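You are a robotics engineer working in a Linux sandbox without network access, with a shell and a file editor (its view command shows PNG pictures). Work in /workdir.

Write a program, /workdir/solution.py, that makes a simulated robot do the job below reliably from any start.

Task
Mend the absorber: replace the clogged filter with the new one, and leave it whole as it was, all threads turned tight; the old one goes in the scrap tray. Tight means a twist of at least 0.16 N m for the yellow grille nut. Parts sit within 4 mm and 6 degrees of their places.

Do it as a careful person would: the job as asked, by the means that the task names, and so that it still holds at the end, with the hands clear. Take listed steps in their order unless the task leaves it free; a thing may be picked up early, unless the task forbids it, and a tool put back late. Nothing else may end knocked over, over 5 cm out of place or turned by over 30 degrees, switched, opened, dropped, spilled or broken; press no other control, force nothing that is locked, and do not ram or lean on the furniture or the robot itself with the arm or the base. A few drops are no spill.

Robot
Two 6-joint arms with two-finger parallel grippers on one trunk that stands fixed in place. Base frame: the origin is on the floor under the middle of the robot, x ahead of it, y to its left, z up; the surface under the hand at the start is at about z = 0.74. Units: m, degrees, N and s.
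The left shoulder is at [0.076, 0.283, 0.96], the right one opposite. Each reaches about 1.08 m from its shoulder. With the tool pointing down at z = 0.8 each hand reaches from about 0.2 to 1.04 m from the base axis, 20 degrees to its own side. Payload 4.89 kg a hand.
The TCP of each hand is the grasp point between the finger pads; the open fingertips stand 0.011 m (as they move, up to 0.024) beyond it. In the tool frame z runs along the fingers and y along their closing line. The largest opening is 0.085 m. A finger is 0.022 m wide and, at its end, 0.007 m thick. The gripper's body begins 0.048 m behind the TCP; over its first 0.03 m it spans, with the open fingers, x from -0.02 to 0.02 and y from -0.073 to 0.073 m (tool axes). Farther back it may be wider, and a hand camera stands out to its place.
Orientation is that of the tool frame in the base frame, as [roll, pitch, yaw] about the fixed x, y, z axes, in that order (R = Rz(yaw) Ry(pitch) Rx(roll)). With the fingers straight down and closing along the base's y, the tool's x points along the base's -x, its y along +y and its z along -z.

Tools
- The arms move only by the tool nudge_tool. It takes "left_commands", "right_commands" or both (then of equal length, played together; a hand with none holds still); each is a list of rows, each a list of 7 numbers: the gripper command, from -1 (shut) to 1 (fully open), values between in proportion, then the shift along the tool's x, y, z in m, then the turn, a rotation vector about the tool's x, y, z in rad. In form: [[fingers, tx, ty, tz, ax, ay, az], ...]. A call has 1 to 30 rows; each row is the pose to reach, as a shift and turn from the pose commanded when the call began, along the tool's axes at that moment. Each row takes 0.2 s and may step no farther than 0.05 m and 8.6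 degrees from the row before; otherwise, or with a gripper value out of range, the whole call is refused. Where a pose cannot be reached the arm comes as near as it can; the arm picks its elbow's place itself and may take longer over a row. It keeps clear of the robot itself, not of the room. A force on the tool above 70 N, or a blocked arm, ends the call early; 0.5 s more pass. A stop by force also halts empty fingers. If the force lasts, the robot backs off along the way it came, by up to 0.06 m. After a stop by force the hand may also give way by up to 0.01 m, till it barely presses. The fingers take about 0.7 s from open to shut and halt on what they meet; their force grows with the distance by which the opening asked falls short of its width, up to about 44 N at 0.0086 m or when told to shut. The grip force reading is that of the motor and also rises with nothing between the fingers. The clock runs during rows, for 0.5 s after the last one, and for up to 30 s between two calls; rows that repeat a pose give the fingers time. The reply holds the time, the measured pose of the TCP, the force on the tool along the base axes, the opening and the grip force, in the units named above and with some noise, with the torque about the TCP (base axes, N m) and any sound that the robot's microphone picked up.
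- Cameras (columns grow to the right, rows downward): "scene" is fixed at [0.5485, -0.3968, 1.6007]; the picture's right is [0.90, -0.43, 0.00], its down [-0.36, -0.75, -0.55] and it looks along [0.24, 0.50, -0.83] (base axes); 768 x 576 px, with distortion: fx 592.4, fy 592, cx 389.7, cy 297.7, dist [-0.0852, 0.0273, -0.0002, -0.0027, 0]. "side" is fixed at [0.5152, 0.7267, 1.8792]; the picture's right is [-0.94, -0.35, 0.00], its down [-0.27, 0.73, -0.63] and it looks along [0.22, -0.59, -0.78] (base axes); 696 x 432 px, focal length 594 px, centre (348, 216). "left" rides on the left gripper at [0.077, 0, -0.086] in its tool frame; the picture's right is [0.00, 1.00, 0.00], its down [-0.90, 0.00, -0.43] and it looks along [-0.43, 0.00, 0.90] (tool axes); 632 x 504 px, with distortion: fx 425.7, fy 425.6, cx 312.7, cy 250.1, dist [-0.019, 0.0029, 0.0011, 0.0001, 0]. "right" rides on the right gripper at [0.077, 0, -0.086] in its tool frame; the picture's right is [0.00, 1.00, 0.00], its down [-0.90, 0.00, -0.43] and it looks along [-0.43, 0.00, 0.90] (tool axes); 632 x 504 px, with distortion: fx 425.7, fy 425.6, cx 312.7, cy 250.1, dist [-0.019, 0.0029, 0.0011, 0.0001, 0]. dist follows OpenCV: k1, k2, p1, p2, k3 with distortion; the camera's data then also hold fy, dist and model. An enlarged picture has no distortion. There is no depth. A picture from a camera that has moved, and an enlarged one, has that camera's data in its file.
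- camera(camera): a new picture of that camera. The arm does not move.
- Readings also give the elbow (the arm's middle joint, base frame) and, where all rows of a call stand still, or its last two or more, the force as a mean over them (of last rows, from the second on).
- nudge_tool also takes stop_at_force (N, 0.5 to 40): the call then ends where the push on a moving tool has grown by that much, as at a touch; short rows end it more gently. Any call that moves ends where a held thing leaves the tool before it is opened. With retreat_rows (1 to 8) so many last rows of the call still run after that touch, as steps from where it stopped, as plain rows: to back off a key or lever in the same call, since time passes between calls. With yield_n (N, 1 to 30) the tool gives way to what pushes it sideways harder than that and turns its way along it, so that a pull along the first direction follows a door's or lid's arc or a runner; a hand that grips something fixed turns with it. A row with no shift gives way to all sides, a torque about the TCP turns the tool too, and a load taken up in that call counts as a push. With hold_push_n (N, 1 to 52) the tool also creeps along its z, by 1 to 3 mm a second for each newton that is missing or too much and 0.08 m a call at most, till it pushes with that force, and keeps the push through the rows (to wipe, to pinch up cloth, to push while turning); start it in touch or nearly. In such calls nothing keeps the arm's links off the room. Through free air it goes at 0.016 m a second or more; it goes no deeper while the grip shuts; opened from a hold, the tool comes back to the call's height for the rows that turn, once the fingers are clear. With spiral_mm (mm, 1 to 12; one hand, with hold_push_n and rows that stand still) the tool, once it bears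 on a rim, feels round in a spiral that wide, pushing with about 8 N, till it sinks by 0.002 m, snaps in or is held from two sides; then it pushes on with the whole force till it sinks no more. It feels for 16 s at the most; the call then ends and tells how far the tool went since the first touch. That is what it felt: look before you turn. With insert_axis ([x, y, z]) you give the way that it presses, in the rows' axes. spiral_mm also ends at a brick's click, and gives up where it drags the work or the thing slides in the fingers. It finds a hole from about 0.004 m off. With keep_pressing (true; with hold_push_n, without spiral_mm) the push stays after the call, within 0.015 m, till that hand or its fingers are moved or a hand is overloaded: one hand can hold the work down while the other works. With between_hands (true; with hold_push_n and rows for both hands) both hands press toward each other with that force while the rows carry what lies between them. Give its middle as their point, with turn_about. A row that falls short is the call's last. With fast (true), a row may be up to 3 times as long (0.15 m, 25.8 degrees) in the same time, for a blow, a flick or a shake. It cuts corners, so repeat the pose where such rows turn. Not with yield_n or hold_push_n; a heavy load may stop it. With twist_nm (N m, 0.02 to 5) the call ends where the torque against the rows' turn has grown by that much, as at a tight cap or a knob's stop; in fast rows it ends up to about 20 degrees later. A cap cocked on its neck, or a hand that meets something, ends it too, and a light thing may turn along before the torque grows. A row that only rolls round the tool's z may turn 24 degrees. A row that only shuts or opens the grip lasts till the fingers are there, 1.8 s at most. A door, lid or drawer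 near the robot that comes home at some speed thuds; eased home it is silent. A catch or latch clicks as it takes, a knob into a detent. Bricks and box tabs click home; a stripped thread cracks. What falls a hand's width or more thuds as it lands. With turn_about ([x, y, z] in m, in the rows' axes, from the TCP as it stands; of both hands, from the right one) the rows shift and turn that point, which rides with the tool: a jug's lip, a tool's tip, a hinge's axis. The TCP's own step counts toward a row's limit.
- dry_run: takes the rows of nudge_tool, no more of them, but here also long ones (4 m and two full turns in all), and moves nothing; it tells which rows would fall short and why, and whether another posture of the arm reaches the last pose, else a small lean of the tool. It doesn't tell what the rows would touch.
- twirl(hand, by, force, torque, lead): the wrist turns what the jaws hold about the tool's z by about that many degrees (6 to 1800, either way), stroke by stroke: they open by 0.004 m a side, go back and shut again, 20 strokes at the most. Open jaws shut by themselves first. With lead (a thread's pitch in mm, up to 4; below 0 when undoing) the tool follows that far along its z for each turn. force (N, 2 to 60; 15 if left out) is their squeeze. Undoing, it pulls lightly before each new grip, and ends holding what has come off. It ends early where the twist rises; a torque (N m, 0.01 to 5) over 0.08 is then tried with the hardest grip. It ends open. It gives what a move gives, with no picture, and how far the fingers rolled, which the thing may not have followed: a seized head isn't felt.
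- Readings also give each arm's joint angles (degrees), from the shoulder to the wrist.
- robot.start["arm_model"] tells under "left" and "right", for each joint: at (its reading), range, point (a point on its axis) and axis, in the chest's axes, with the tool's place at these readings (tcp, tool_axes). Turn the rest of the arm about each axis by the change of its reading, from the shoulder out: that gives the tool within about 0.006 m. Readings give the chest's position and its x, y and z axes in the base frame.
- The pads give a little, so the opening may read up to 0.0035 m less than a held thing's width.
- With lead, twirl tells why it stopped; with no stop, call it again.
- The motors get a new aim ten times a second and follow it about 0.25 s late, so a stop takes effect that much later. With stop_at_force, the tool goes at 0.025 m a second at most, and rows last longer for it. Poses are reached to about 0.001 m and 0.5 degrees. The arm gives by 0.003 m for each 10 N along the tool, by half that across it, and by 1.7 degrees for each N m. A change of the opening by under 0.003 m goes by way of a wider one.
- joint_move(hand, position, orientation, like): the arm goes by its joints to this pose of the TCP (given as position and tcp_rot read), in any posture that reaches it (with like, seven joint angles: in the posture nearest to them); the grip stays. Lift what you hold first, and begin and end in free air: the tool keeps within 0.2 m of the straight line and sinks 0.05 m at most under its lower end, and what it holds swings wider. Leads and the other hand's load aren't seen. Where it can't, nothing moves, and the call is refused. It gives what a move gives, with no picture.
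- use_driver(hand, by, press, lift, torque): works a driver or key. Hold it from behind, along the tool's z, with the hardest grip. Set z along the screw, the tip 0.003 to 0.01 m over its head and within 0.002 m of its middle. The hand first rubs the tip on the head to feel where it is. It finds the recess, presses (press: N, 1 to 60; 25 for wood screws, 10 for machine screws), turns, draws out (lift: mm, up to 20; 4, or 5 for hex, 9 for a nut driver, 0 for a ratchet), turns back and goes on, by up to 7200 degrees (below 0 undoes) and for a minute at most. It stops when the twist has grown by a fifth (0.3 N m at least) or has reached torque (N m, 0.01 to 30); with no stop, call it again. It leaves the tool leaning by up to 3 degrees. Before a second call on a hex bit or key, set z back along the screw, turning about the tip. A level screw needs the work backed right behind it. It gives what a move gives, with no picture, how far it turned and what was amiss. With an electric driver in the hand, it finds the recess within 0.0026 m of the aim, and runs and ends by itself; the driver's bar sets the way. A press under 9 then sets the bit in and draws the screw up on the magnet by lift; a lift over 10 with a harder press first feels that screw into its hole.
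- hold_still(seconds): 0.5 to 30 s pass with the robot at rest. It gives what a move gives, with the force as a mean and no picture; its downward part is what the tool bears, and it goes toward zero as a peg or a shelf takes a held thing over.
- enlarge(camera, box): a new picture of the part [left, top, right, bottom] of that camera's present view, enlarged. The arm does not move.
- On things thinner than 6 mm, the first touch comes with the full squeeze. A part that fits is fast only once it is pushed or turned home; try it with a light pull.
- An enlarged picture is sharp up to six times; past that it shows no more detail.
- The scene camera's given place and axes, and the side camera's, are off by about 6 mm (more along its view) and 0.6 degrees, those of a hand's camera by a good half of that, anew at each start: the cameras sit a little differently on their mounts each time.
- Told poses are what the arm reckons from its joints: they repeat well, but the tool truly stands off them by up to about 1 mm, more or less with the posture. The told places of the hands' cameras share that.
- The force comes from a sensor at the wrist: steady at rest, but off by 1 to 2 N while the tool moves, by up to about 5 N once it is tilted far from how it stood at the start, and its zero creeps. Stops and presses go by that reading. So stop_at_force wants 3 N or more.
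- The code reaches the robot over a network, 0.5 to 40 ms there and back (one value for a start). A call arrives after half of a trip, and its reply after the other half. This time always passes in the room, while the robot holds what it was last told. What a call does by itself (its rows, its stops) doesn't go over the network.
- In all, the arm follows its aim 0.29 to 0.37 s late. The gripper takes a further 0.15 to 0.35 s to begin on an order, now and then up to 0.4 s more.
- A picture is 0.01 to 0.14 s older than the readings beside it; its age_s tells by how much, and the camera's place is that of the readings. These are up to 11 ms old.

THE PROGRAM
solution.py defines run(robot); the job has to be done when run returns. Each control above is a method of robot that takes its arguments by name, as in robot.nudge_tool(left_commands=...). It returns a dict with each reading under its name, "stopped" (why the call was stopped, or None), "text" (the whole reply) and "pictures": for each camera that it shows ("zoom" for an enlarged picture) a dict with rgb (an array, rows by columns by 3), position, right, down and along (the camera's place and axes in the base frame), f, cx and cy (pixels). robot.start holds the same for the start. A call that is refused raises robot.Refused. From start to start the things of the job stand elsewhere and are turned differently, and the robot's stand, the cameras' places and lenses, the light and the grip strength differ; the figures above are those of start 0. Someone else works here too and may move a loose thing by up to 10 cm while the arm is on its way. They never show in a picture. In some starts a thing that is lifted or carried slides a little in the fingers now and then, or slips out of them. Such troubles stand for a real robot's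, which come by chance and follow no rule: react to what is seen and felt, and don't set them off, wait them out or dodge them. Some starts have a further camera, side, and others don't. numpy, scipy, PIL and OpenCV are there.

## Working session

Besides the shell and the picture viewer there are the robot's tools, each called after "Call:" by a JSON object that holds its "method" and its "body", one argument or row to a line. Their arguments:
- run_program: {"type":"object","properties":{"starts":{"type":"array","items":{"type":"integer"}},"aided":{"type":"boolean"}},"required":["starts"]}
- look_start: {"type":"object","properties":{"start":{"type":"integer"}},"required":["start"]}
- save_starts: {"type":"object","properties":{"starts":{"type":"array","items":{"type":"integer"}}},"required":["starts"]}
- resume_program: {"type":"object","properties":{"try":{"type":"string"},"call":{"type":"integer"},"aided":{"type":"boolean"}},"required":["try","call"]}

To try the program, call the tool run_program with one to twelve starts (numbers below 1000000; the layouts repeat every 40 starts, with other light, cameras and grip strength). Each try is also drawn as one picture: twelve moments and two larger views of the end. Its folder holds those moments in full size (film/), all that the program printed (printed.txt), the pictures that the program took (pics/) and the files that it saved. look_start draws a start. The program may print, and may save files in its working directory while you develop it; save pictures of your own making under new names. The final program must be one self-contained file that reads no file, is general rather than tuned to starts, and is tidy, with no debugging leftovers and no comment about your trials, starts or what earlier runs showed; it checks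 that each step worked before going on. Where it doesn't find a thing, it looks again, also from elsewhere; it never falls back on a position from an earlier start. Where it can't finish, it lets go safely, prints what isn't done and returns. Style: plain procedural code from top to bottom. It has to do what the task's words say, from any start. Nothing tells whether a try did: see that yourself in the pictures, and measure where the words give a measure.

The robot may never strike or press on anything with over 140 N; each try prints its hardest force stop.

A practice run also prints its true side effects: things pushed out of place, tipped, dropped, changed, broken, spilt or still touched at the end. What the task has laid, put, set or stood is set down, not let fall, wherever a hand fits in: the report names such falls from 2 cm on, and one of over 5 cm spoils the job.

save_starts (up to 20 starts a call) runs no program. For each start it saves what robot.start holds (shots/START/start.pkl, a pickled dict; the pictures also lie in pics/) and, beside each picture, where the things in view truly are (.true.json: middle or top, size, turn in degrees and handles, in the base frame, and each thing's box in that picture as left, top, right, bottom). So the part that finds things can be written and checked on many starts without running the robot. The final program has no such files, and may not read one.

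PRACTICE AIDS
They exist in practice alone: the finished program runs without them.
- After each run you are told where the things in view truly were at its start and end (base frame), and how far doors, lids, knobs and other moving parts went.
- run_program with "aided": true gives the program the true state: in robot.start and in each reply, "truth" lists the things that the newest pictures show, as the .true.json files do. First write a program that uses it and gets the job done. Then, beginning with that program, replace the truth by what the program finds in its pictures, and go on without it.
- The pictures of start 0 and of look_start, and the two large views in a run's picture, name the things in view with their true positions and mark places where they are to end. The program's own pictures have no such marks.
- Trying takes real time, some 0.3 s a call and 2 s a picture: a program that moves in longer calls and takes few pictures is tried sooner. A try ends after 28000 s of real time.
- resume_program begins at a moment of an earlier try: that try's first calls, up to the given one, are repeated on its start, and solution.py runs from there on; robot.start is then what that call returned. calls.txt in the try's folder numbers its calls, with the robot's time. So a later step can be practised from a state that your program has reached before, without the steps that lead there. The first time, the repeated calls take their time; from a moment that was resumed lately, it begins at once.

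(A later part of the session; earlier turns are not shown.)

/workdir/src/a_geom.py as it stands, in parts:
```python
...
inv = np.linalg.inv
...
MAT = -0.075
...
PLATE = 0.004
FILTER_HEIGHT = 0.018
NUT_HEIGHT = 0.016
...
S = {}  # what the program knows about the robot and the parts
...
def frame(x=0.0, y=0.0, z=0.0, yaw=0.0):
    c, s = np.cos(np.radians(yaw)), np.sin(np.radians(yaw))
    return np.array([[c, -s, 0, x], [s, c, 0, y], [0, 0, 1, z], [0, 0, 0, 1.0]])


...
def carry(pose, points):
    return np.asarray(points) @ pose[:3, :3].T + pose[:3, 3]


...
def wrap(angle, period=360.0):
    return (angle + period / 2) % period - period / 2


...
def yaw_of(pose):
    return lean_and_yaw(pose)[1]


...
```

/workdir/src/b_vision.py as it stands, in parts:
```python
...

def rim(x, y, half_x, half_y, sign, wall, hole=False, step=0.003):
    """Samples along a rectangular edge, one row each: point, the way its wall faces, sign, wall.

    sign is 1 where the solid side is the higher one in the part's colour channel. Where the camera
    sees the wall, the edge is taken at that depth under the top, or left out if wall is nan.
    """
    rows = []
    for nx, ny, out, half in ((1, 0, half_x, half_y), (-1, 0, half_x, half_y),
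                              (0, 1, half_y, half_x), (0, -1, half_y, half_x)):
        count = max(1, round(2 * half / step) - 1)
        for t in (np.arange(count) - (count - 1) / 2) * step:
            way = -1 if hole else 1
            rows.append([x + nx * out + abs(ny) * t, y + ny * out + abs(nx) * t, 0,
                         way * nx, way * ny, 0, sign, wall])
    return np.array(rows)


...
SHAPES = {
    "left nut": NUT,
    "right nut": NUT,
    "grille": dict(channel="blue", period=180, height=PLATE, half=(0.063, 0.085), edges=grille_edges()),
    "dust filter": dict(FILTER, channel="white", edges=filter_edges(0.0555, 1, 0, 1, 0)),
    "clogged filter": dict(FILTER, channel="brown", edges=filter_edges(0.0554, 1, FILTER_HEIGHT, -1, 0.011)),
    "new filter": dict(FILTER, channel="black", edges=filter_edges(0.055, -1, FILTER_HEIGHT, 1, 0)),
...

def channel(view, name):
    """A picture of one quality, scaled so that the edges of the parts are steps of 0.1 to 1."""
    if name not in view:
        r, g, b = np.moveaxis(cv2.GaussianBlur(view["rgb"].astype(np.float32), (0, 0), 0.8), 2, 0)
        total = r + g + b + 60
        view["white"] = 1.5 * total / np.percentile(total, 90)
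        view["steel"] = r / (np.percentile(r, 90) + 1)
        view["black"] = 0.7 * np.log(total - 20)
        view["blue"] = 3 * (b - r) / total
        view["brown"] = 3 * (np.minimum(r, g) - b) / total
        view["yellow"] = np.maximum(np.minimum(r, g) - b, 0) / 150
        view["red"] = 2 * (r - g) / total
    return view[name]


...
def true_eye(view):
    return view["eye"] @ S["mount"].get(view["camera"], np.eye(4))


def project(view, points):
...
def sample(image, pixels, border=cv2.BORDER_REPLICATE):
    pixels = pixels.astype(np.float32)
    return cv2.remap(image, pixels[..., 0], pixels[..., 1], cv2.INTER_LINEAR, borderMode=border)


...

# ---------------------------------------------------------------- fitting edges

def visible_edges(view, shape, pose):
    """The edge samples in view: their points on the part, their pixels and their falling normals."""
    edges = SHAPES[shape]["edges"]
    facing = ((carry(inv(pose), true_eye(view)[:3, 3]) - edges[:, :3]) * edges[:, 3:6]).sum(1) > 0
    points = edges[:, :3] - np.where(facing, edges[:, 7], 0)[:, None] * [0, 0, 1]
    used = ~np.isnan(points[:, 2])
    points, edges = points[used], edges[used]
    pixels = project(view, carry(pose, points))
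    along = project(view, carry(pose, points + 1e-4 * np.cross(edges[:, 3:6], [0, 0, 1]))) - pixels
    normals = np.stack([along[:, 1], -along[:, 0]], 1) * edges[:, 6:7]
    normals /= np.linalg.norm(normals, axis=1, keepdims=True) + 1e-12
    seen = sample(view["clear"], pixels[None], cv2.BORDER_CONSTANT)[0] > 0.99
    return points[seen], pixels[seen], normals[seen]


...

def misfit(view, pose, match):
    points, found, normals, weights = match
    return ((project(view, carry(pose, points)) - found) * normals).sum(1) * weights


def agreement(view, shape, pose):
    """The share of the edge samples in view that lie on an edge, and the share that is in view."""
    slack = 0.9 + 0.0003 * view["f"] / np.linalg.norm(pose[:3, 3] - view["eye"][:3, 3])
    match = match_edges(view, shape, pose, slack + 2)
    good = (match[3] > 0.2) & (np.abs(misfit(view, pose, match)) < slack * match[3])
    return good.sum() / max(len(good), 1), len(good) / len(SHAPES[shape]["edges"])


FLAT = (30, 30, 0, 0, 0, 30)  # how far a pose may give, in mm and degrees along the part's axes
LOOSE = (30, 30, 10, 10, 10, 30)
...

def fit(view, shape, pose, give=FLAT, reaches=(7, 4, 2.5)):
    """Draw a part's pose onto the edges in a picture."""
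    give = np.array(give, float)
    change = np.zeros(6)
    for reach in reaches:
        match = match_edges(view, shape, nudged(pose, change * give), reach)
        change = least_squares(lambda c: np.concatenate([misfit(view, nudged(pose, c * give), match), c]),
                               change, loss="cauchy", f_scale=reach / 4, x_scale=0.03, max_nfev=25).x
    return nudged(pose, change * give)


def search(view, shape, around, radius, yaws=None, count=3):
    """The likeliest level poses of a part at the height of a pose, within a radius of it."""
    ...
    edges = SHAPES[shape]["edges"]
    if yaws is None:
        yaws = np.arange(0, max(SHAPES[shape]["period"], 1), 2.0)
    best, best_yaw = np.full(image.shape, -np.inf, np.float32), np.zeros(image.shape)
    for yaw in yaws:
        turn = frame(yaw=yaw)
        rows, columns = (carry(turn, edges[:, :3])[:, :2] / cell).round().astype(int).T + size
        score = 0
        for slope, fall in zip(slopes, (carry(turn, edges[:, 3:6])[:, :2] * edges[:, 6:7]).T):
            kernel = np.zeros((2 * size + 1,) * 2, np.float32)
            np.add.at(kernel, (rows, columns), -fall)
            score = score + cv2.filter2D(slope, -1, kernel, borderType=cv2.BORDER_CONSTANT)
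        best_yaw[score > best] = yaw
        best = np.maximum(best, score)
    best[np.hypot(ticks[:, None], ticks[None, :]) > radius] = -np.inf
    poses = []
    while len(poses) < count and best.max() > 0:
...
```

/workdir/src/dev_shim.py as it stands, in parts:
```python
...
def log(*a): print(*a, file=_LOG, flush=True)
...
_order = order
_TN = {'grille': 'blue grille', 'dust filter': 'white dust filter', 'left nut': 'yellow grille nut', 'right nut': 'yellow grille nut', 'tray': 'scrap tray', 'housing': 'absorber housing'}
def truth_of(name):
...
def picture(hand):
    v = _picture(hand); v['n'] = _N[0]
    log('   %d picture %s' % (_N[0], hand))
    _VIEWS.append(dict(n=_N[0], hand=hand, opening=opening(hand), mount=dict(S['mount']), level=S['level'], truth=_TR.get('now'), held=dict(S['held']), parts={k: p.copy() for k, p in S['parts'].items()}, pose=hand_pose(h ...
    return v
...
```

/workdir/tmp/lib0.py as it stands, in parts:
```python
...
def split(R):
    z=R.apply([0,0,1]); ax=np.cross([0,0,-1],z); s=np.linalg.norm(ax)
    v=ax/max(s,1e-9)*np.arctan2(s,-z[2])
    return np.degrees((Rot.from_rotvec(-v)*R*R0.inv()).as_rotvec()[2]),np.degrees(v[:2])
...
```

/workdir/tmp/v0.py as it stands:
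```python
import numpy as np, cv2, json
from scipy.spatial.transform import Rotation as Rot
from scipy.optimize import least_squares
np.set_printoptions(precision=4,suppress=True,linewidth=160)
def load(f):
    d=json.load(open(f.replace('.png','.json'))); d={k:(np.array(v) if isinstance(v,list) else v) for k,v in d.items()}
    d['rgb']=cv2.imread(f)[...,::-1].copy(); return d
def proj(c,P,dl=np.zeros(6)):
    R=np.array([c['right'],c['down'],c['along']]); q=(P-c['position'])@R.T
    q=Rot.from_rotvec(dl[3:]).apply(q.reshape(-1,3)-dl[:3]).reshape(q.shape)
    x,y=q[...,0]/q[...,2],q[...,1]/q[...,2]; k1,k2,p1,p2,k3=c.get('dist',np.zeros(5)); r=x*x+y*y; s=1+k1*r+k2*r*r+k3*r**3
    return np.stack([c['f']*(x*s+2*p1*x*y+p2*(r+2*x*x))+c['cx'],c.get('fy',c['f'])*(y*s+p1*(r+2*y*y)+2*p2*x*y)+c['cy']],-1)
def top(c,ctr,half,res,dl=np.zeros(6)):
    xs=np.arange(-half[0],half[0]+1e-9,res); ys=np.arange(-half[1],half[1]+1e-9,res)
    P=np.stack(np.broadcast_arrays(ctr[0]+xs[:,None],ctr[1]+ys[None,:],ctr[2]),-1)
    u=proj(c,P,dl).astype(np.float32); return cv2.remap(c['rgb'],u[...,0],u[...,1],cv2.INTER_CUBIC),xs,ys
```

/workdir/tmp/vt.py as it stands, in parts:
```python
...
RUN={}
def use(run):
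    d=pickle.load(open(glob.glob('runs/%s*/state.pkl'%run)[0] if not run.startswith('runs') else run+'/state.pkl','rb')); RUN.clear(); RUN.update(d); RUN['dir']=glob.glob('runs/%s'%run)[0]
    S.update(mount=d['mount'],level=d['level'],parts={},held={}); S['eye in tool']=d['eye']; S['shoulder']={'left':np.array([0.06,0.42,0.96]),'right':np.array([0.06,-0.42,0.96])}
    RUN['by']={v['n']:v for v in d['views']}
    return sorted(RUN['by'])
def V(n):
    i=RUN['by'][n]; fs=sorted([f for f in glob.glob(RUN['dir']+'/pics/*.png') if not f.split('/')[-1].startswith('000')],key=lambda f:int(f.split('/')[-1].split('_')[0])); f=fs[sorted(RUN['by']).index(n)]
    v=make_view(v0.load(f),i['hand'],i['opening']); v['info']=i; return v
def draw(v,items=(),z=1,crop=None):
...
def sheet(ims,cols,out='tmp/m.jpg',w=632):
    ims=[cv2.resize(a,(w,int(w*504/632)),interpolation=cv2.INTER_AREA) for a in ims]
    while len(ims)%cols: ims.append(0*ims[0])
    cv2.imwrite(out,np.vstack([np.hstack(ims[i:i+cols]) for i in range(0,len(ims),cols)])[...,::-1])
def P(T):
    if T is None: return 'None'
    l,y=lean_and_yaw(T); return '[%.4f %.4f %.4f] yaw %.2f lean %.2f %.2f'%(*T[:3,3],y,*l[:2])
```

```bash
cd /workdir && sed -n '332,400p' runs/017_start1/log.txt | cut -c1-140 | grep -v "true in\|agreement\|> in_hand"
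```

```text
   238 t480 r n22 [0.8151 0.0669 0.8590] yaw 0.4 lean 0.9 0.5 F[-0.6, 1.5, 0.5] Tz0.03 w0.0119 q6 24 {'stop_at_force': 4} STOP stopped in ro
   239 t481 r n3 [0.8156 0.0670 0.8590] yaw 0.1 lean 0.3 0.5 F[-0.52, 1.59, 0.71] Tz0.11 w0.0119 q6 24  
   240 t482 r n21 [0.8150 0.0674 0.8578] yaw 0.2 lean 0.3 0.5 F[0.0, 1.8, 0.5] Tz0.02 w0.0119 q6 24 {'stop_at_force': 4} STOP stopped in row
   241 t483 r n3 [0.8155 0.0668 0.8585] yaw 0.3 lean 0.4 0.6 F[0.61, 1.85, 2.24] Tz0.06 w0.0119 q6 24  
   242 t485 r n21 [0.8153 0.0673 0.8568] yaw 0.3 lean 0.3 0.7 F[0.0, 1.8, -0.2] Tz-0.08 w0.0119 q6 24 {'stop_at_force': 4} STOP stopped in r
   243 t486 r n3 [0.8154 0.0670 0.8572] yaw 0.4 lean 0.4 0.8 F[-0.62, 1.41, 2.44] Tz0.09 w0.0119 q6 24  
   244 t487 r n20 [0.8149 0.0666 0.8567] yaw 0.5 lean 0.2 0.8 F[-0.3, -0.2, 0.1] Tz0.0 w0.0125 q6 24 {'stop_at_force': 4} STOP stopped in ro
   245 t488 r n3 [0.8151 0.0668 0.8572] yaw 0.2 lean 0.9 0.7 F[0.78, 1.67, 0.59] Tz0.11 w0.0125 q6 24  
   246 t490 r n20 [0.8149 0.0672 0.8564] yaw 0.2 lean 0.7 0.6 F[-0.6, 1.8, 1.0] Tz0.01 w0.0125 q6 24 {'stop_at_force': 4} STOP stopped in ro
   247 t491 r n3 [0.8148 0.0668 0.8568] yaw 0.3 lean 0.8 0.6 F[-0.34, 2.77, 1.65] Tz0.0 w0.0125 q6 24  
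   248 t492 r n20 [0.8148 0.0672 0.8559] yaw 0.2 lean 0.5 0.5 F[-0.1, 1.0, -0.7] Tz0.02 w0.0125 q6 24 {'stop_at_force': 4} STOP stopped in r
   249 t494 r n3 [0.8149 0.0668 0.8567] yaw 0.4 lean 0.7 0.7 F[-0.73, 2.33, 1.6] Tz0.06 w0.0125 q6 24  
   250 t495 r n5 [0.8160 0.0658 0.8729] yaw -0.1 lean 0.4 1.0 F[0.2, 0.5, -1.1] Tz-0.01 w0.0119 q6 24  
   251 picture right
< in_hand [-0.0013 0.0011 -0.0140] yaw 0.0 lean -3.2 -0.9
   252 t496 r n1 [0.8171 0.0660 0.8703] yaw -0.0 lean 3.5 0.7 F[0.1, 0.0, -0.8] Tz-0.01 w0.0119 q6 23 {'stop_at_force': 6} 
   253 t498 r n3 [0.8171 0.0660 0.8701] yaw -0.0 lean 3.5 0.7 F[0.85, -0.37, -0.41] Tz0.0 w0.0119 q6 23  
   254 t500 r n22 [0.8168 0.0659 0.8595] yaw -0.1 lean 3.4 0.7 F[-0.3, -0.4, 0.5] Tz-0.02 w0.0119 q6 23 {'stop_at_force': 4} STOP stopped in
   255 t501 r n3 [0.8168 0.0659 0.8595] yaw -0.1 lean 3.4 0.7 F[0.15, -0.03, 0.58] Tz-0.02 w0.0119 q6 23  
   256 t502 r n21 [0.8165 0.0666 0.8589] yaw -0.2 lean 3.2 0.5 F[-0.3, 0.7, 0.7] Tz0.0 w0.0125 q6 24 {'stop_at_force': 4} STOP stopped in ro
   257 t503 r n3 [0.8161 0.0662 0.8589] yaw 0.2 lean 3.2 0.6 F[-1.03, 0.76, 3.31] Tz-0.04 w0.0119 q6 23  
   258 t505 r n21 [0.8159 0.0666 0.8581] yaw 0.1 lean 3.2 0.7 F[-1.2, 0.3, 1.8] Tz-0.01 w0.0125 q6 23 {'stop_at_force': 4} STOP stopped in r
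   259 t506 r n3 [0.8158 0.0667 0.8580] yaw 0.1 lean 3.1 0.7 F[-1.32, 0.47, 2.38] Tz-0.02 w0.0125 q6 23  
   260 t507 r n21 [0.8155 0.0671 0.8569] yaw 0.1 lean 3.2 0.7 F[0.6, 2.0, -0.1] Tz-0.08 w0.0125 q6 23 {'stop_at_force': 4} STOP stopped in r
   261 t508 r n3 [0.8158 0.0668 0.8575] yaw 0.1 lean 3.4 0.8 F[-0.03, 4.25, 0.19] Tz-0.09 w0.0125 q6 23  
   262 t510 r n20 [0.8159 0.0669 0.8560] yaw 0.1 lean 3.3 0.8 F[-1.2, 1.2, -1.8] Tz-0.08 w0.0119 q6 23 {'stop_at_force': 4} STOP stopped in 
   263 t511 r n3 [0.8159 0.0669 0.8563] yaw 0.1 lean 3.2 0.8 F[-3.19, 1.99, -0.27] Tz-0.12 w0.0119 q6 23  
   264 t514 r n20 [0.8153 0.0672 0.8359] yaw 0.1 lean 3.2 0.7 F[-0.5, 1.9, -1.5] Tz-0.05 w0.0119 q6 23 {'stop_at_force': 4} STOP stopped in 
   265 t515 r n3 [0.8153 0.0673 0.8362] yaw 0.1 lean 3.2 0.7 F[-0.12, 0.62, -1.03] Tz-0.03 w0.0119 q6 23  
   266 t518 r n9 [0.8173 0.0652 0.8740] yaw -0.0 lean 3.2 1.4 F[0.1, -0.1, -0.8] Tz-0.02 w0.0119 q6 23  
   267 picture right
< in_hand [-0.0013 0.0011 -0.0140] yaw 0.0 lean -2.2 -1.0
   268 t519 r n2 [0.8147 0.0663 0.8699] yaw 0.5 lean 2.2 0.9 F[-0.4, 0.0, -1.0] Tz0.0 w0.0119 q6 23 {'stop_at_force': 6} 
   269 t520 r n3 [0.8147 0.0661 0.8697] yaw 0.5 lean 2.2 0.9 F[-0.13, -0.01, -0.67] Tz0.0 w0.0119 q6 23  
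   270 t522 r n22 [0.8140 0.0667 0.8584] yaw 0.5 lean 2.2 0.9 F[-0.4, 1.9, 0.2] Tz-0.02 w0.0119 q6 23 {'stop_at_force': 4} STOP stopped in r
   271 t524 r n3 [0.8141 0.0666 0.8585] yaw 0.5 lean 2.2 0.9 F[-0.85, 1.35, -0.36] Tz-0.04 w0.0119 q6 23  
   272 t525 r n21 [0.8136 0.0672 0.8579] yaw 0.4 lean 2.4 0.9 F[-0.9, 2.9, -1.0] Tz-0.07 w0.0119 q6 23 {'stop_at_force': 4} STOP stopped in 
   273 t526 r n3 [0.8136 0.0668 0.8582] yaw 0.5 lean 2.0 1.0 F[0.22, 1.75, 2.03] Tz-0.01 w0.0119 q6 23  
   274 t527 r n21 [0.8135 0.0675 0.8572] yaw 0.3 lean 2.4 0.8 F[2.0, 3.3, -1.0] Tz-0.05 w0.0119 q6 23 {'stop_at_force': 4} STOP stopped in r
   275 t528 r n3 [0.8138 0.0673 0.8570] yaw 0.1 lean 2.3 1.1 F[1.27, 4.97, 2.1] Tz-0.09 w0.0119 q6 24  
   276 t530 r n20 [0.8137 0.0676 0.8568] yaw 0.2 lean 2.1 1.1 F[2.0, 2.1, 1.2] Tz-0.03 w0.0119 q6 24 {'stop_at_force': 4} STOP stopped in ro
   277 t531 r n3 [0.8138 0.0674 0.8569] yaw 0.1 lean 2.3 1.0 F[2.91, 4.89, 1.54] Tz-0.1 w0.0119 q6 24  
   278 t536 r n20 [0.8145 0.0677 0.8236] yaw 0.2 lean 2.0 0.9 F[-0.6, 0.9, 1.9] Tz-0.03 w0.0119 q6 24 {'stop_at_force': 4} STOP stopped in r
   279 t537 r n3 [0.8145 0.0678 0.8236] yaw 0.2 lean 2.0 0.9 F[-0.05, 1.04, 0.68] Tz0.01 w0.0299 q6 24  
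   280 t539 r n5 [0.8142 0.0676 0.8528] yaw 0.2 lean 2.0 0.9 F[-0.5, -0.4, -0.5] Tz-0.02 w0.0299 q6 24  
> locate new filter
   281 t544 r n20 [0.5015 -0.4512 1.0503] yaw 0.3 lean 0.2 0.0 F[-0.4, 0.8, 0.0] Tz-0.01 w0.0299 q6 -22  
   282 t547 l n14 [0.8142 0.0678 0.9286] yaw -0.0 lean -0.0 -0.0 F[0.0, -0.3, 0.5] Tz0.0 w0.0853 q6 16  
   283 picture left
  recognise new filter r 0.12 [0.8162 0.0640 0.8087] yaw 90.1 lean 0.0 0.0 [0.56 1.  ] T[0.819, 0.068, 0.799] yaw -90.0 tilt 0 2.1s
< locate [0.8162 0.0640 0.8087] yaw 90.1 lean 0.0 0.0
> locate new filter
   284 t550 l n2 [0.8164 0.0644 0.9285] yaw -0.0 lean -0.0 -0.0 F[-0.5, 0.1, 0.3] Tz-0.03 w0.0853 q6 16  
   285 picture left
  recognise new filter r 0.12 None  T[0.819, 0.068, 0.799] yaw -90.0 tilt 0 3.0s
   286 t555 l n6 [0.8035 0.0700 1.0887] yaw -0.0 lean -0.0 -0.1 F[-0.5, -0.6, -0.1] Tz-0.03 w0.0853 q6 16  
   287 picture left
  recognise new filter r 0.25 [0.8158 0.0675 0.8457] yaw -0.0 lean 0.0 0.0 [0.7 1. ] T[0.819, 0.068, 0.799] yaw -90.0 tilt 0 3.8s
< locate [0.8158 0.0675 0.8457] yaw 180.0 lean 0.0 0.0
> locate housing left
   288 t561 l n5 [0.8139 0.0674 0.9481] yaw -0.0 lean -0.0 0.1 F[0.4, -0.4, 0.4] Tz-0.01 w0.0853 q6 16  
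   289 picture left
  recognise housing r 0.12 [0.8177 0.0674 0.8277] yaw 0.1 lean 0.0 0.0 [1. 1.] T[0.819, 0.068, 0.795] yaw -90.0 tilt 0 0.9s
```

```bash
cd /workdir && for k in 0 2; do grep -n "^> put .*0.808" -A14 runs/017_start$k/log.txt | cut -c1-140 | grep -v "true in\|agreement\|> in_hand" | head -14; done
```

```text
316:> put right [0.8187 0.1210 0.8082] yaw 0.3 lean 0.0 0.0 housing
317-   227 t442 r n15 [0.8011 0.1202 0.8898] yaw 0.6 lean 0.1 -4.9 F[0.1, 0.5, -0.8] Tz0.02 w0.0120 q6 28  
318-   228 picture right
321-< in_hand [0.0151 -0.0000 -0.0147] yaw 0.3 lean 0.4 5.1
323-   229 t444 r n5 [0.8025 0.1213 0.8692] yaw -0.2 lean -0.2 -5.3 F[0.2, 0.4, -0.8] Tz0.02 w0.0120 q6 29 {'stop_at_force': 6} 
324-   230 t445 r n3 [0.8025 0.1213 0.8683] yaw -0.3 lean -0.2 -5.2 F[0.29, 0.05, -0.47] Tz0.02 w0.0120 q6 29  
325-   231 t450 r n22 [0.8023 0.1209 0.8246] yaw 0.2 lean -0.7 -5.0 F[0.4, 0.1, -0.1] Tz0.03 w0.0120 q6 28 {'stop_at_force': 4} 
326-   232 t452 r n4 [0.8028 0.1212 0.8228] yaw -0.3 lean -0.2 -5.2 F[0.4, -0.2, -0.1] Tz0.01 w0.0120 q6 29 {'stop_at_force': 4} STOP stoppe
327-   233 t454 r n3 [0.8028 0.1212 0.8228] yaw -0.3 lean -0.2 -5.2 F[0.52, -0.16, 0.38] Tz0.01 w0.0300 q6 29  
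328-   234 t455 r n5 [0.8028 0.1213 0.8525] yaw -0.3 lean -0.1 -5.2 F[0.8, 0.3, -0.2] Tz-0.01 w0.0300 q6 29  
329-> locate new filter
330-   235 t460 r n21 [0.5017 -0.4503 1.0516] yaw 0.1 lean -0.1 0.1 F[0.2, 0.4, 0.0] Tz0.01 w0.0300 q6 -22  
354:> put right [0.8221 0.0710 0.8080] yaw -0.1 lean 0.0 0.0 housing
355-   255 t503 r n14 [0.8079 0.0714 0.8890] yaw -0.4 lean -0.3 0.0 F[0.0, 0.5, -0.3] Tz-0.01 w0.0120 q6 25  
356-   256 picture right
359-< in_hand [0.0145 0.0006 -0.0126] yaw 0.1 lean 0.4 -0.4
361-   257 t505 r n5 [0.8082 0.0704 0.8667] yaw -0.4 lean -0.1 0.5 F[0.5, 0.6, -1.0] Tz-0.01 w0.0120 q6 25 {'stop_at_force': 6} 
362-   258 t506 r n3 [0.8079 0.0704 0.8678] yaw -0.4 lean -0.1 0.5 F[0.28, 0.8, -0.58] Tz-0.01 w0.0120 q6 25  
363-   259 t512 r n22 [0.8079 0.0701 0.8252] yaw 0.1 lean -0.5 0.7 F[0.4, 0.7, -0.2] Tz0.0 w0.0120 q6 25 {'stop_at_force': 4} 
364-   260 t513 r n5 [0.8075 0.0710 0.8218] yaw -0.4 lean -0.2 0.0 F[-0.9, -0.2, 1.3] Tz0.07 w0.0120 q6 25 {'stop_at_force': 4} STOP stopped
365-   261 t514 r n3 [0.8075 0.0710 0.8217] yaw -0.4 lean -0.2 0.0 F[-0.11, 0.32, 0.43] Tz0.0 w0.0300 q6 25  
366-   262 t516 r n5 [0.8077 0.0710 0.8521] yaw -0.4 lean -0.2 0.0 F[-0.4, 0.3, -0.2] Tz-0.02 w0.0300 q6 25  
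367-> locate new filter
368-   263 t521 r n20 [0.5000 -0.4497 1.0513] yaw 0.2 lean -0.0 0.2 F[-0.1, 1.0, 0.1] Tz-0.02 w0.0300 q6 -22  
```

```bash
cd /workdir && cat > tmp/t11.py <<'E'
exec(open('tmp/vt.py').read())
ns=use('017_start1'); print(ns[:12])
S['mount']={}
v=V(26); g=v['info']['parts']['grille']
for q in search(v,'grille',g,0.03,count=6):
    p=fit(v,'grille',q,LOOSE); p2=fit(v,'grille',p,LOOSE); p3=fit(v,'grille',q,LOOSE,(10,7,5,4,2.5))
    print(P(q),'|',P(p),np.round(agreement(v,'grille',p),2),'|',np.round(agreement(v,'grille',p2),2),P(p3),np.round(agreement(v,'grille',p3),2))
E
python tmp/t11.py
```

```text
[3, 5, 7, 9, 11, 14, 22, 24, 26, 29, 31, 34]
[0.8176 0.0673 0.8317] yaw 0.00 lean 0.00 0.00 | [0.8187 0.0651 0.8260] yaw 0.38 lean 0.23 -0.81 [0.66 0.66] | [0.85 0.68] [0.8209 0.0648 0.8241] yaw 0.28 lean 0.08 0.92 [0.85 0.68]
[0.8176 0.0793 0.8317] yaw 0.00 lean 0.00 0.00 | [0.8189 0.0772 0.8259] yaw 0.49 lean 0.59 -0.39 [0.53 0.63] | [0.76 0.62] [0.8208 0.0770 0.8246] yaw 0.33 lean 0.30 1.29 [0.76 0.62]
[0.8191 0.0553 0.8317] yaw 0.00 lean 0.00 0.00 | [0.8210 0.0530 0.8252] yaw 0.27 lean 0.08 1.95 [0.69 0.69] | [0.69 0.69] [0.8210 0.0530 0.8252] yaw 0.27 lean 0.08 1.97 [0.69 0.69]
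[0.8191 0.0433 0.8317] yaw 0.00 lean 0.00 0.00 | [0.8211 0.0410 0.8250] yaw 0.24 lean -0.02 1.88 [0.65 0.68] | [0.65 0.68] [0.8211 0.0410 0.8251] yaw 0.24 lean -0.03 1.87 [0.65 0.68]
[0.8176 0.0913 0.8317] yaw 0.00 lean 0.00 0.00 | [0.8189 0.0891 0.8256] yaw 0.59 lean 0.78 -0.60 [0.5  0.61] | [0.72 0.6 ] [0.8207 0.0890 0.8245] yaw 0.33 lean 0.25 1.11 [0.72 0.6 ]
[0.8251 0.0673 0.8317] yaw 0.00 lean 0.00 0.00 | [0.8208 0.0649 0.8245] yaw 0.36 lean -1.13 0.09 [0.81 0.66] | [0.85 0.68] [0.8209 0.0648 0.8241] yaw 0.28 lean 0.09 0.93 [0.85 0.68]
```

```bash
cd /workdir && cp -r src tmp/src_v1 && python - <<'E'
p='src/b_vision.py'
s=open(p).read()
a=s.index('def rim('); b=s.index('def channel(')
s=s[:a]+'''def rim(x, y, half_x, half_y, step=0.003):
    """Samples along a rectangle, one row each: the point and the way out."""
    rows = []
    for nx, ny, out, half in ((1, 0, half_x, half_y), (-1, 0, half_x, half_y),
                              (0, 1, half_y, half_x), (0, -1, half_y, half_x)):
        count = max(1, round(2 * half / step) - 1)
        for t in (np.arange(count) - (count - 1) / 2) * step:
            rows.append([x + nx * out + abs(ny) * t, y + ny * out + abs(nx) * t, 0, nx, ny, 0])
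    return np.array(rows)


def ring(radius, count):
    angle = np.arange(count) * 2 * np.pi / count
    out = np.stack([np.cos(angle), np.sin(angle), 0 * angle], 1)
    return np.hstack([radius * out, out])


def hole(outline):
    return outline * [1, 1, 1, -1, -1, -1]


def edge(outline, sign, hidden=0.0, seen=0.0):
    """An outline with how it shows in a picture.

    sign is 1 where the part's colour channel falls on the way out, -1 where it rises, and half of
    that where it mostly does so. hidden and seen are the depth of the edge under the top where the
    camera does not see the wall and where it does; nan leaves it out there.
    """
    return np.hstack([outline, np.tile([sign, hidden, seen], (len(outline), 1))])


def pads(step):
    return hole(np.vstack([rim(0, y, 0.0521, 0.0232, step) for y in (-0.0289, 0.0289)]))


def black_filter(pad_sign):
    return [edge(rim(0, 0, 0.055, 0.055), -0.5, 0, FILTER_HEIGHT), edge(pads(0.004), pad_sign, 0, np.nan),
            edge(pads(0.004), 1, np.nan, 0), edge(pads(0.004), -1, np.nan, 0.011)]


SLOTS = hole(np.vstack([rim(x, 0.012 * k, 0.02, 0.0035, 0.006) for x in (-0.031, 0.031) for k in range(-4, 5)]))
NUT = dict(channel="yellow", period=0, height=NUT_HEIGHT, half=(0.014, 0.014),
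           edges=[edge(ring(0.0138, 48), 1, 0, 0.009), edge(hole(ring(0.0031, 20)), 1)])
FILTER = dict(period=180, height=FILTER_HEIGHT, half=(0.055, 0.055))
SHAPES = {
    "left nut": NUT,
    "right nut": NUT,
    "grille": dict(channel="blue", period=180, height=PLATE, half=(0.063, 0.085),
                   edges=[edge(rim(0, 0, 0.063, 0.085), 1, 0, PLATE), edge(SLOTS, 1, 0, np.nan)]),
    "dust filter": dict(FILTER, channel="white", edges=[edge(rim(0, 0, 0.0555, 0.0555, 0.002), 1), edge(pads(0.003), 1)]),
    "clogged filter": dict(FILTER, channel="black", edges=black_filter(-0.5)),
    "new filter": dict(FILTER, channel="black", edges=black_filter(0.5)),
    "tray": dict(channel="red", period=180, height=0.022, half=(0.075, 0.08), hollow=0.067,
                 edges=[edge(rim(0, 0, 0.075, 0.08), 1, 0, 0.02)]),
    "housing": dict(channel="white", period=180, height=-MAT, half=(0.068, 0.088), hollow=0.05,
                    edges=[edge(hole(rim(0, 0, 0.0597, 0.0597, 0.002)), 1)]),
    "stud": dict(channel="steel", period=0, half=(0.003, 0.003), edges=[edge(ring(0.002, 24), 1)]),
}


'''+s[b:]
a=s.index('def visible_edges('); b=s.index('def misfit(')
s=s[:a]+'''def shown_edges(view, shape, pose):
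    """The edge samples that show from where the camera is, each at the depth at which it shows."""
    edges = np.vstack(SHAPES[shape]["edges"])
    facing = ((carry(inv(pose), true_eye(view)[:3, 3]) - edges[:, :3]) * edges[:, 3:6]).sum(1) > 0
    edges[:, 2] = -np.where(facing, edges[:, 8], edges[:, 7])
    return edges[~np.isnan(edges[:, 2])]


def match_edges(view, shape, pose, reach):
    """Seek the edge samples in view within so many pixels: points, pixels found, normals, weights."""
    edges = shown_edges(view, shape, pose)
    pixels = project(view, carry(pose, edges[:, :3]))
    seen = sample(view["clear"], pixels[None], cv2.BORDER_CONSTANT)[0] > 0.99
    edges, pixels = edges[seen], pixels[seen]
    if not seen.any():
        return edges[:, :3], pixels, pixels, np.zeros(0)
    along = project(view, carry(pose, edges[:, :3] + 1e-4 * np.cross(edges[:, 3:6], [0, 0, 1]))) - pixels
    along /= np.linalg.norm(along, axis=1, keepdims=True) + 1e-12
    normals = along[:, ::-1] * [1, -1] * np.sign(edges[:, 6:7])
    steps = np.arange(-reach - 1.0, reach + 1.01, 0.5)
    line = pixels[:, None] + steps[None, :, None] * normals[:, None]
    image = channel(view, SHAPES[shape]["channel"])
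    spread = (-4, -2, 0, 2, 4) if SHAPES[shape]["period"] else (-1, 0, 1)
    profiles = np.array([sample(image, line + k * along[:, None]) for k in spread])
    falls = profiles[..., :-2] - profiles[..., 2:]
    fall = np.where(np.abs(edges[:, 6:7]) < 1, np.abs(falls.mean(0)), falls.mean(0))
    fall *= sample(view["clear"], line[:, 1:-1]) > 0.99
    steps = steps[1:-1]
    peaks = (fall[:, 1:-1] >= fall[:, :-2]) & (fall[:, 1:-1] > fall[:, 2:]) & (fall > STEADY * falls.std(0))[:, 1:-1]
    merit = peaks * fall[:, 1:-1] / (1 + (steps[1:-1] / reach) ** 2)
    rows, best = np.arange(len(edges)), merit.argmax(1) + 1
    before, top, after = fall[rows, best - 1], fall[rows, best], fall[rows, best + 1]
    offset = steps[best] + 0.5 * np.clip(0.5 * (before - after) / np.minimum(before - 2 * top + after, -1e-9), -1, 1)
    weights = np.clip((top - 0.008) / 0.025, 0, 1) * (merit.max(1) > 0)
    return edges[:, :3], pixels + offset[:, None] * normals, normals, weights


'''+s[b:]
s=s.replace('len(good) / len(SHAPES[shape]["edges"])','len(good) / len(shown_edges(view, shape, pose))')
s=s.replace('def fit(view, shape, pose, give=FLAT, reaches=(7, 4, 2.5)):','def fit(view, shape, pose, give=FLAT, reaches=(7, 5, 4, 2.5, 2.5)):')
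s=s.replace('''    edges = SHAPES[shape]["edges"]
    if yaws is None:''','''    edges = np.vstack(SHAPES[shape]["edges"])
    edges = edges[(edges[:, 7] == 0) | (edges[:, 8] == 0)]
    if yaws is None:''')
s=s.replace('(carry(turn, edges[:, 3:6])[:, :2] * edges[:, 6:7]).T','(carry(turn, edges[:, 3:6])[:, :2] * np.sign(edges[:, 6:7])).T')
s=s.replace('''# ---------------------------------------------------------------- fitting edges
''','''# ---------------------------------------------------------------- fitting edges

STEADY = 2  # an edge's step has to be so many times its unevenness along the edge

''')
open(p,'w').write(s)
E
cat > tmp/ev.py <<'E'
# evaluation of merits: true poses vs false candidates
exec(open('tmp/vt.py').read())
TN={'grille':'blue grille','dust filter':'white dust filter','left nut':'yellow grille nut','tray':'scrap tray','housing':'absorber housing','new filter':'new filter','clogged filter':'clogged filter'}
TOP={'grille':-0.006,'dust filter':0.009,'left nut':0.008,'new filter':0.009,'clogged filter':0.009,'tray':0.011,'housing':0.032}
def truths(v,name):
    out=[]
    for t in v['info']['truth'] or []:
        if t['name']==TN[name] and 'centre' in t:
            c=t['centre']; out.append(frame(c[0],c[1],c[2]+TOP[name]+S['level']-0.827,t['yaw']+90))
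    return out
def cases(runs):
    import re
    for run in runs:
        use(run); L=open(RUN['dir']+'/log.txt').read().split('\n'); n=None; seen=set()
        for l in L:
            m=re.match(r'   (\d+) picture',l)
            if m: n=int(m.group(1))
            m=re.match(r'  recognise (.*) r ',l) or re.match(r'> pick (.*) (left|right)$',l)
            if m and l.startswith('  rec') and n>29:
                name=m.group(1).replace('right nut','left nut')
                if (n,name) not in seen: seen.add((n,name)); yield run,n,name
E
cat > tmp/t12.py <<'E'
exec(open('tmp/ev.py').read())
cnt={}
for run,n,name in cases(['017_start0','017_start2','017_start1']):
    cnt[run,name]=cnt.get((run,name),0)+1
    if cnt[run,name]>4 or (run=='017_start1' and RUN['by'][n]['hand']=='right'): continue
    v=V(n); T=truths(v,name)
    if not T: continue
    t=min(T,key=lambda t:np.linalg.norm(project(v,t[:3,3])-[316,252]))
    out=[]
    for STEADY in (0,1.5,2.5):
        p=fit(v,name,t); f=[]
        for h in {round(S['level']+fl+SHAPES[name]['height'],4) for fl in (MAT,0,-0.087)}|{round(t[2,3],4)}:
            for q in search(v,name,frame(*t[:2,3],h),0.12):
                q=fit(v,name,q)
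                if all(np.linalg.norm(q[:3,3]-x[:3,3])>0.005 or (SHAPES[name]['period'] and abs(wrap(yaw_of(q)-yaw_of(x),180))>5) for x in T): f.append(merit(v,name,q))
        out.append('%.2f/%.2f'%(merit(v,name,p),max(f+[0])))
    print(run[-6:],n,name,'d %.2f z %.3f'%(np.linalg.norm(v['eye'][:3,3]-t[:3,3]),t[2,3]),*out,flush=True)
E
timeout 570 python tmp/t12.py
```

```text
start0 34 new filter d 0.62 z 0.770 0.00/0.51 0.00/0.29 0.00/0.28
start0 36 left nut d 0.22 z 0.847 0.96/0.26 0.96/0.29 0.96/0.28
start0 102 left nut d 0.22 z 0.847 1.00/0.28 1.00/0.28 1.00/0.28
start0 168 grille d 0.22 z 0.831 0.96/0.66 0.96/0.64 0.96/0.64
start0 183 dust filter d 0.22 z 0.826 1.00/0.71 1.00/0.69 0.99/0.67
start0 198 tray d 0.24 z 0.774 0.94/0.54 0.94/0.54 0.94/0.54
start0 200 clogged filter d 0.22 z 0.808 0.97/0.55 0.96/0.48 0.96/0.42
start0 215 clogged filter d 0.24 z 0.774 0.85/0.73 0.85/0.67 0.83/0.62
start0 218 new filter d 0.25 z 0.770 0.94/0.69 0.94/0.64 0.93/0.63
start0 220 housing d 0.24 z 0.827 1.00/0.62 1.00/0.61 0.98/0.61
start0 237 new filter d 0.22 z 0.808 0.82/0.45 0.81/0.41 0.81/0.40
start0 239 new filter d 0.22 z 0.808 0.81/0.43 0.81/0.42 0.80/0.39
start0 243 housing d 0.22 z 0.827 1.00/0.75 1.00/0.74 0.99/0.74
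start0 249 housing d 0.22 z 0.827 1.00/0.75 1.00/0.74 0.99/0.73
start0 255 housing d 0.22 z 0.827 1.00/0.75 1.00/0.74 0.99/0.73
start2 34 new filter d 0.60 z 0.770 0.27/0.53 0.20/0.37 0.19/0.35
start2 36 left nut d 0.22 z 0.847 0.96/0.99 0.96/0.99 0.96/0.99
start2 104 left nut d 0.22 z 0.847 0.96/0.99 0.96/0.97 0.96/0.99
start2 173 grille d 0.22 z 0.831 0.91/0.63 0.91/0.62 0.91/0.62
start2 194 grille d 0.26 z 0.756 0.98/0.66 0.98/0.65 0.98/0.65
start2 209 dust filter d 0.22 z 0.826 1.00/0.72 1.00/0.69 1.00/0.67
start2 224 tray d 0.25 z 0.774 0.68/0.55 0.68/0.55 0.68/0.55
start2 226 clogged filter d 0.22 z 0.808 0.84/0.58 0.84/0.44 0.91/0.43
start2 243 clogged filter d 0.25 z 0.774 0.78/0.63 0.77/0.54 0.74/0.49
start2 246 new filter d 0.26 z 0.770 0.94/0.66 0.94/0.63 0.92/0.60
start2 248 housing d 0.23 z 0.827 1.00/0.69 1.00/0.66 0.98/0.67
start2 265 new filter d 0.22 z 0.808 0.87/0.55 0.86/0.44 0.86/0.40
start2 267 new filter d 0.38 z 0.808 0.76/0.59 0.76/0.57 0.73/0.55
start2 271 housing d 0.22 z 0.827 1.00/0.72 1.00/0.70 0.98/0.67
start2 277 housing d 0.22 z 0.827 1.00/0.75 1.00/0.74 0.99/0.73
start2 283 housing d 0.22 z 0.827 1.00/0.77 1.00/0.75 0.98/0.73
start1 34 new filter d 0.62 z 0.771 0.03/0.49 0.03/0.34 0.03/0.32
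start1 36 left nut d 0.22 z 0.848 1.00/0.25 1.00/0.25 1.00/0.25
start1 105 left nut d 0.22 z 0.848 1.00/0.26 1.00/0.26 1.00/0.26
start1 173 grille d 0.22 z 0.832 0.96/0.66 0.96/0.64 0.96/0.64
start1 188 dust filter d 0.22 z 0.827 1.00/0.72 1.00/0.69 0.99/0.67
start1 203 tray d 0.25 z 0.775 0.85/0.54 0.85/0.54 0.85/0.54
start1 205 clogged filter d 0.22 z 0.809 0.99/0.58 0.99/0.49 0.97/0.43
start1 222 clogged filter d 0.25 z 0.775 0.88/0.65 0.87/0.59 0.85/0.54
start1 283 new filter d 0.22 z 0.809 0.95/0.46 0.93/0.43 0.94/0.40
start1 285 new filter d 0.22 z 0.809 0.95/0.46 0.94/0.44 0.94/0.42
start1 289 housing d 0.22 z 0.828 1.00/0.75 1.00/0.74 0.97/0.73
start1 300 housing d 0.22 z 0.828 1.00/0.75 1.00/0.74 0.98/0.73
start1 306 housing d 0.22 z 0.828 1.00/0.67 1.00/0.65 0.97/0.63
```

```bash
cd /workdir && cat > tmp/t13.py <<'E'
exec(open('tmp/ev.py').read())
ims=[]
use('017_start2')
v=V(36); print([P(t) for t in truths(v,'left nut')])
for q in search(v,'left nut',frame(0.82,0.143,0.847),0.12): q=fit(v,'left nut',q); print(P(q),merit(v,'left nut',q))
for n,name in ((224,'tray'),(243,'clogged filter')):
    v=V(n); p=fit(v,name,truths(v,name)[0]); ims.append(draw(v,[(name,p)],2,210))
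use('017_start1')
for n,name in ((203,'tray'),(31,'new filter')):
    v=V(n); p=fit(v,name,truths(v,name)[0] if n>40 else frame(0.9038,-0.1291,0.7707)); print(merit(v,name,p)); ims.append(draw(v,[(name,p)],2 if n>40 else 4,210 if n>40 else 90))
sheet(ims,2,w=800)
E
python tmp/t13.py
```

```text
['[0.8200 0.1430 0.8470] yaw 0.00 lean 0.00 0.00', '[0.8200 -0.0030 0.8470] yaw 0.00 lean 0.00 0.00']
[0.8215 0.1426 0.8470] yaw -0.94 lean 0.00 0.00 0.9558823529411765
[0.7589 0.1472 0.8470] yaw 0.02 lean 0.00 0.00 0.29411764705882354
[0.8215 0.1426 0.8470] yaw -15.08 lean 0.00 0.00 0.9411764705882353
0.845360824742268
0.5714285714285714
```

View /workdir/tmp/m.jpg

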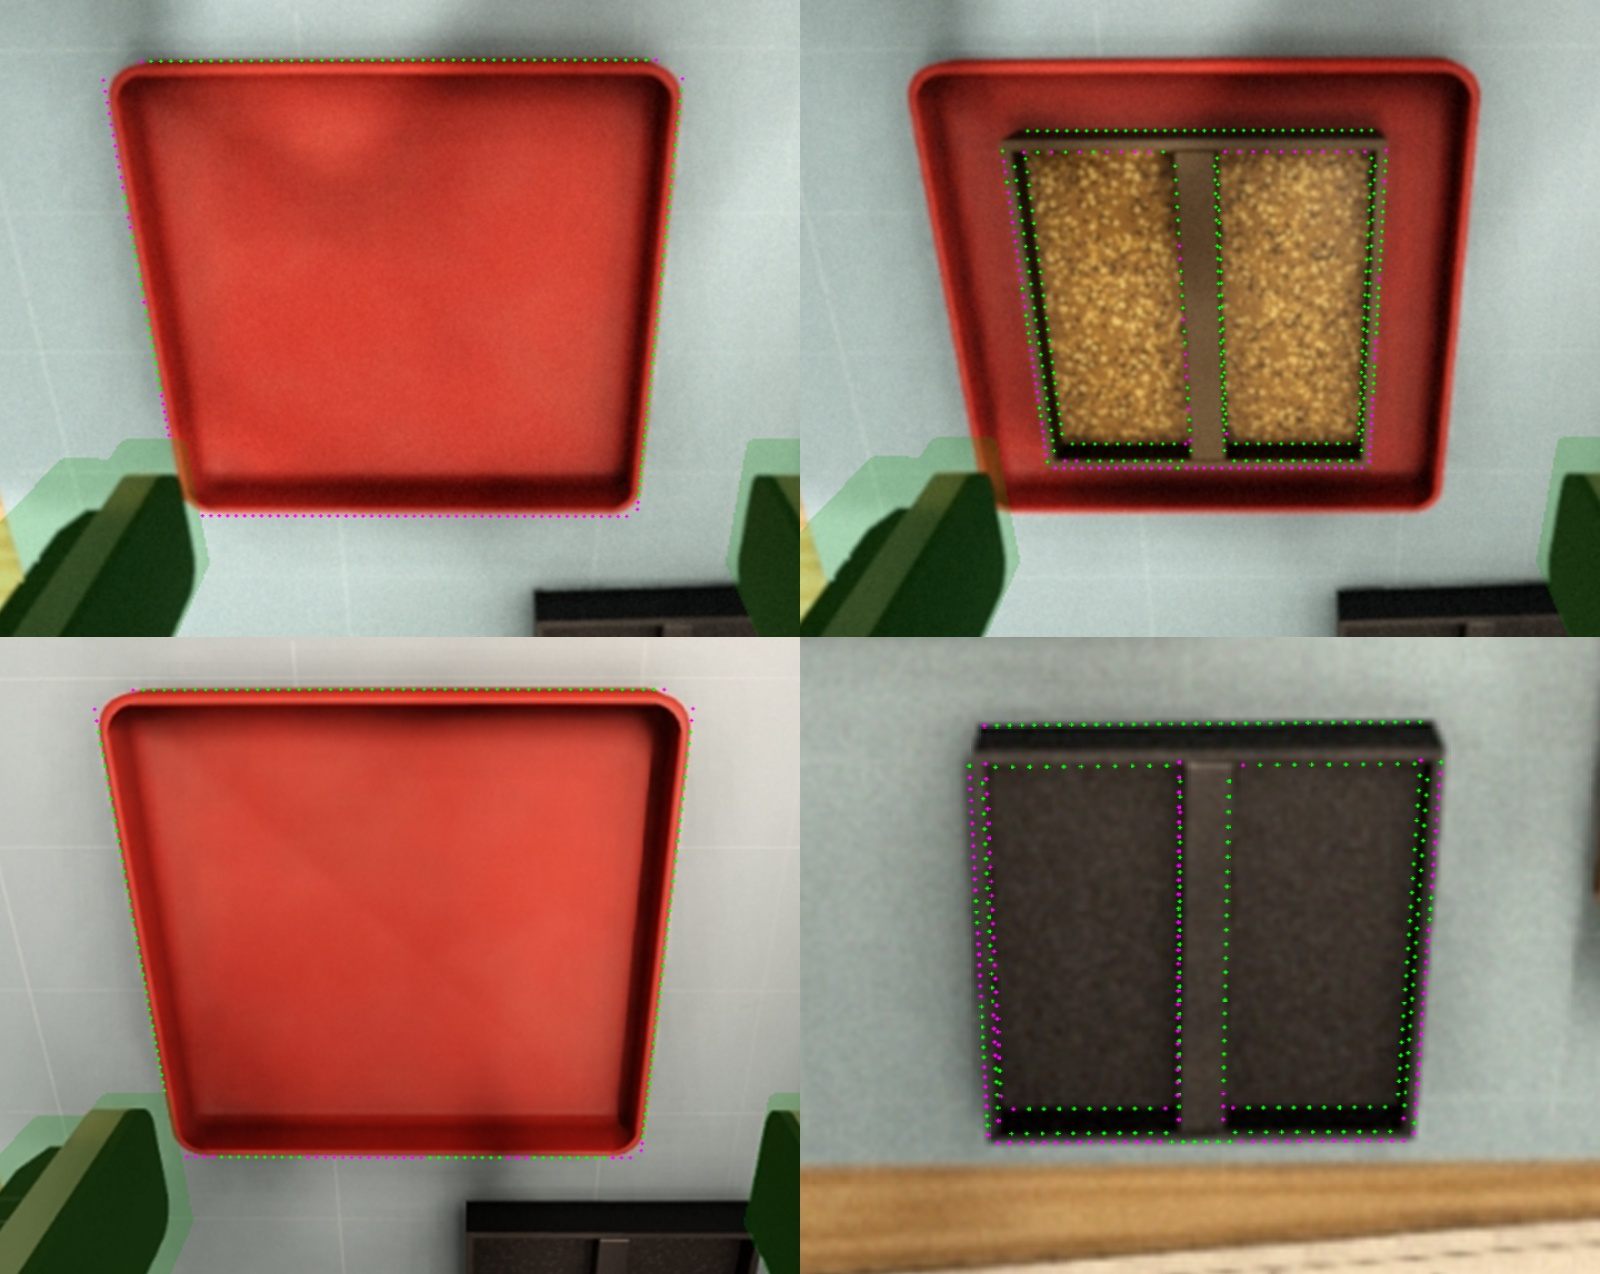

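```bash
cd /workdir && cat > tmp/t14.py <<'E'
exec(open('tmp/ev.py').read())
trays=[]
for run,n,name in cases(['017_start0','017_start2','017_start1']):
    if run=='017_start1' and RUN['by'][n]['hand']=='right': continue
    if 'filter' in name and n<272 or name=='tray':
        v=V(n); T=truths(v,name)
        if not T: continue
        p=fit(v,name,T[0])
        if merit(v,name,p)<0.4: continue
        if name=='tray': trays.append((v,p,dict(S['mount']))); continue
        x,y=np.meshgrid(np.linspace(-0.04,0.04,9),[-0.04,-0.03,-0.02,0.02,0.03,0.04])
        pad=project(v,carry(p,np.stack([x,y,0*x-0.011],-1))); bar=project(v,carry(p,np.stack([x,y/15,0*x],-1)))
        print(run[-6:],n,name,*['%s pad %.2f bar %.2f'%(c,np.median(sample(channel(v,c),pad)),np.median(sample(channel(v,c),bar))) for c in ('white','brown')])
for hx,hy in ((0.075,0.08),(0.0745,0.0795)):
  for hid in (0,0.0015,0.003):
    for seen in (0.003,0.01,0.02):
        SHAPES['tray']['edges']=[edge(rim(0,0,hx,hy),1,hid,seen)]; o=[]
        for v,p,m in trays:
            S['mount']=m; o.append(merit(v,'tray',fit(v,'tray',p)))
        print(hx,hid,seen,np.round(o,2))
E
timeout 570 python tmp/t14.py
```

```text
start0 183 dust filter white pad 1.49 bar 1.59 brown pad 0.08 bar 0.08
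start0 200 clogged filter white pad 0.75 bar 0.58 brown pad 0.39 bar 0.23
start0 215 clogged filter white pad 0.94 bar 0.64 brown pad 0.41 bar 0.22
start0 218 new filter white pad 0.46 bar 0.52 brown pad 0.06 bar 0.08
start0 237 new filter white pad 0.44 bar 0.55 brown pad 0.06 bar 0.08
start0 239 new filter white pad 0.44 bar 0.56 brown pad 0.07 bar 0.07
start0 241 new filter white pad 0.60 bar 0.77 brown pad 0.07 bar 0.07
start0 247 new filter white pad 0.49 bar 0.64 brown pad 0.06 bar 0.07
start0 253 new filter white pad 0.50 bar 0.65 brown pad 0.06 bar 0.07
start0 259 new filter white pad 0.50 bar 0.64 brown pad 0.07 bar 0.08
start0 265 new filter white pad 0.50 bar 0.64 brown pad 0.06 bar 0.07
start0 271 new filter white pad 0.49 bar 0.64 brown pad 0.06 bar 0.07
start2 209 dust filter white pad 1.52 bar 1.65 brown pad 0.10 bar 0.06
start2 226 clogged filter white pad 0.85 bar 0.68 brown pad 0.41 bar 0.26
start2 243 clogged filter white pad 0.97 bar 0.72 brown pad 0.44 bar 0.27
start2 246 new filter white pad 0.50 bar 0.58 brown pad 0.10 bar 0.11
start2 265 new filter white pad 0.49 bar 0.70 brown pad 0.11 bar 0.12
start2 267 new filter white pad 0.66 bar 0.90 brown pad 0.11 bar 0.10
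start2 269 new filter white pad 0.56 bar 0.76 brown pad 0.11 bar 0.11
start1 188 dust filter white pad 1.47 bar 1.55 brown pad 0.11 bar 0.11
start1 205 clogged filter white pad 0.75 bar 0.63 brown pad 0.41 bar 0.24
start1 222 clogged filter white pad 0.86 bar 0.66 brown pad 0.45 bar 0.26
0.075 0 0.003 [0.94 0.92 0.94]
0.075 0 0.01 [0.94 0.88 0.94]
0.075 0 0.02 [0.94 0.68 0.85]
0.075 0.0015 0.003 [0.97 0.95 0.72]
0.075 0.0015 0.01 [0.97 0.95 0.97]
0.075 0.0015 0.02 [0.97 0.95 0.97]
0.075 0.003 0.003 [0.53 0.54 0.55]
0.075 0.003 0.01 [0.53 0.82 0.55]
0.075 0.003 0.02 [0.53 0.81 0.68]
0.0745 0 0.003 [0.96 0.95 0.8 ]
0.0745 0 0.01 [0.96 0.94 0.96]
0.0745 0 0.02 [0.96 0.93 0.96]
0.0745 0.0015 0.003 [0.51 0.56 0.54]
0.0745 0.0015 0.01 [0.51 0.81 0.54]
0.0745 0.0015 0.02 [0.51 0.81 0.74]
0.0745 0.003 0.003 [0.67 0.53 0.7 ]
0.0745 0.003 0.01 [0.67 0.53 0.71]
0.0745 0.003 0.02 [0.67 0.81 0.76]
```

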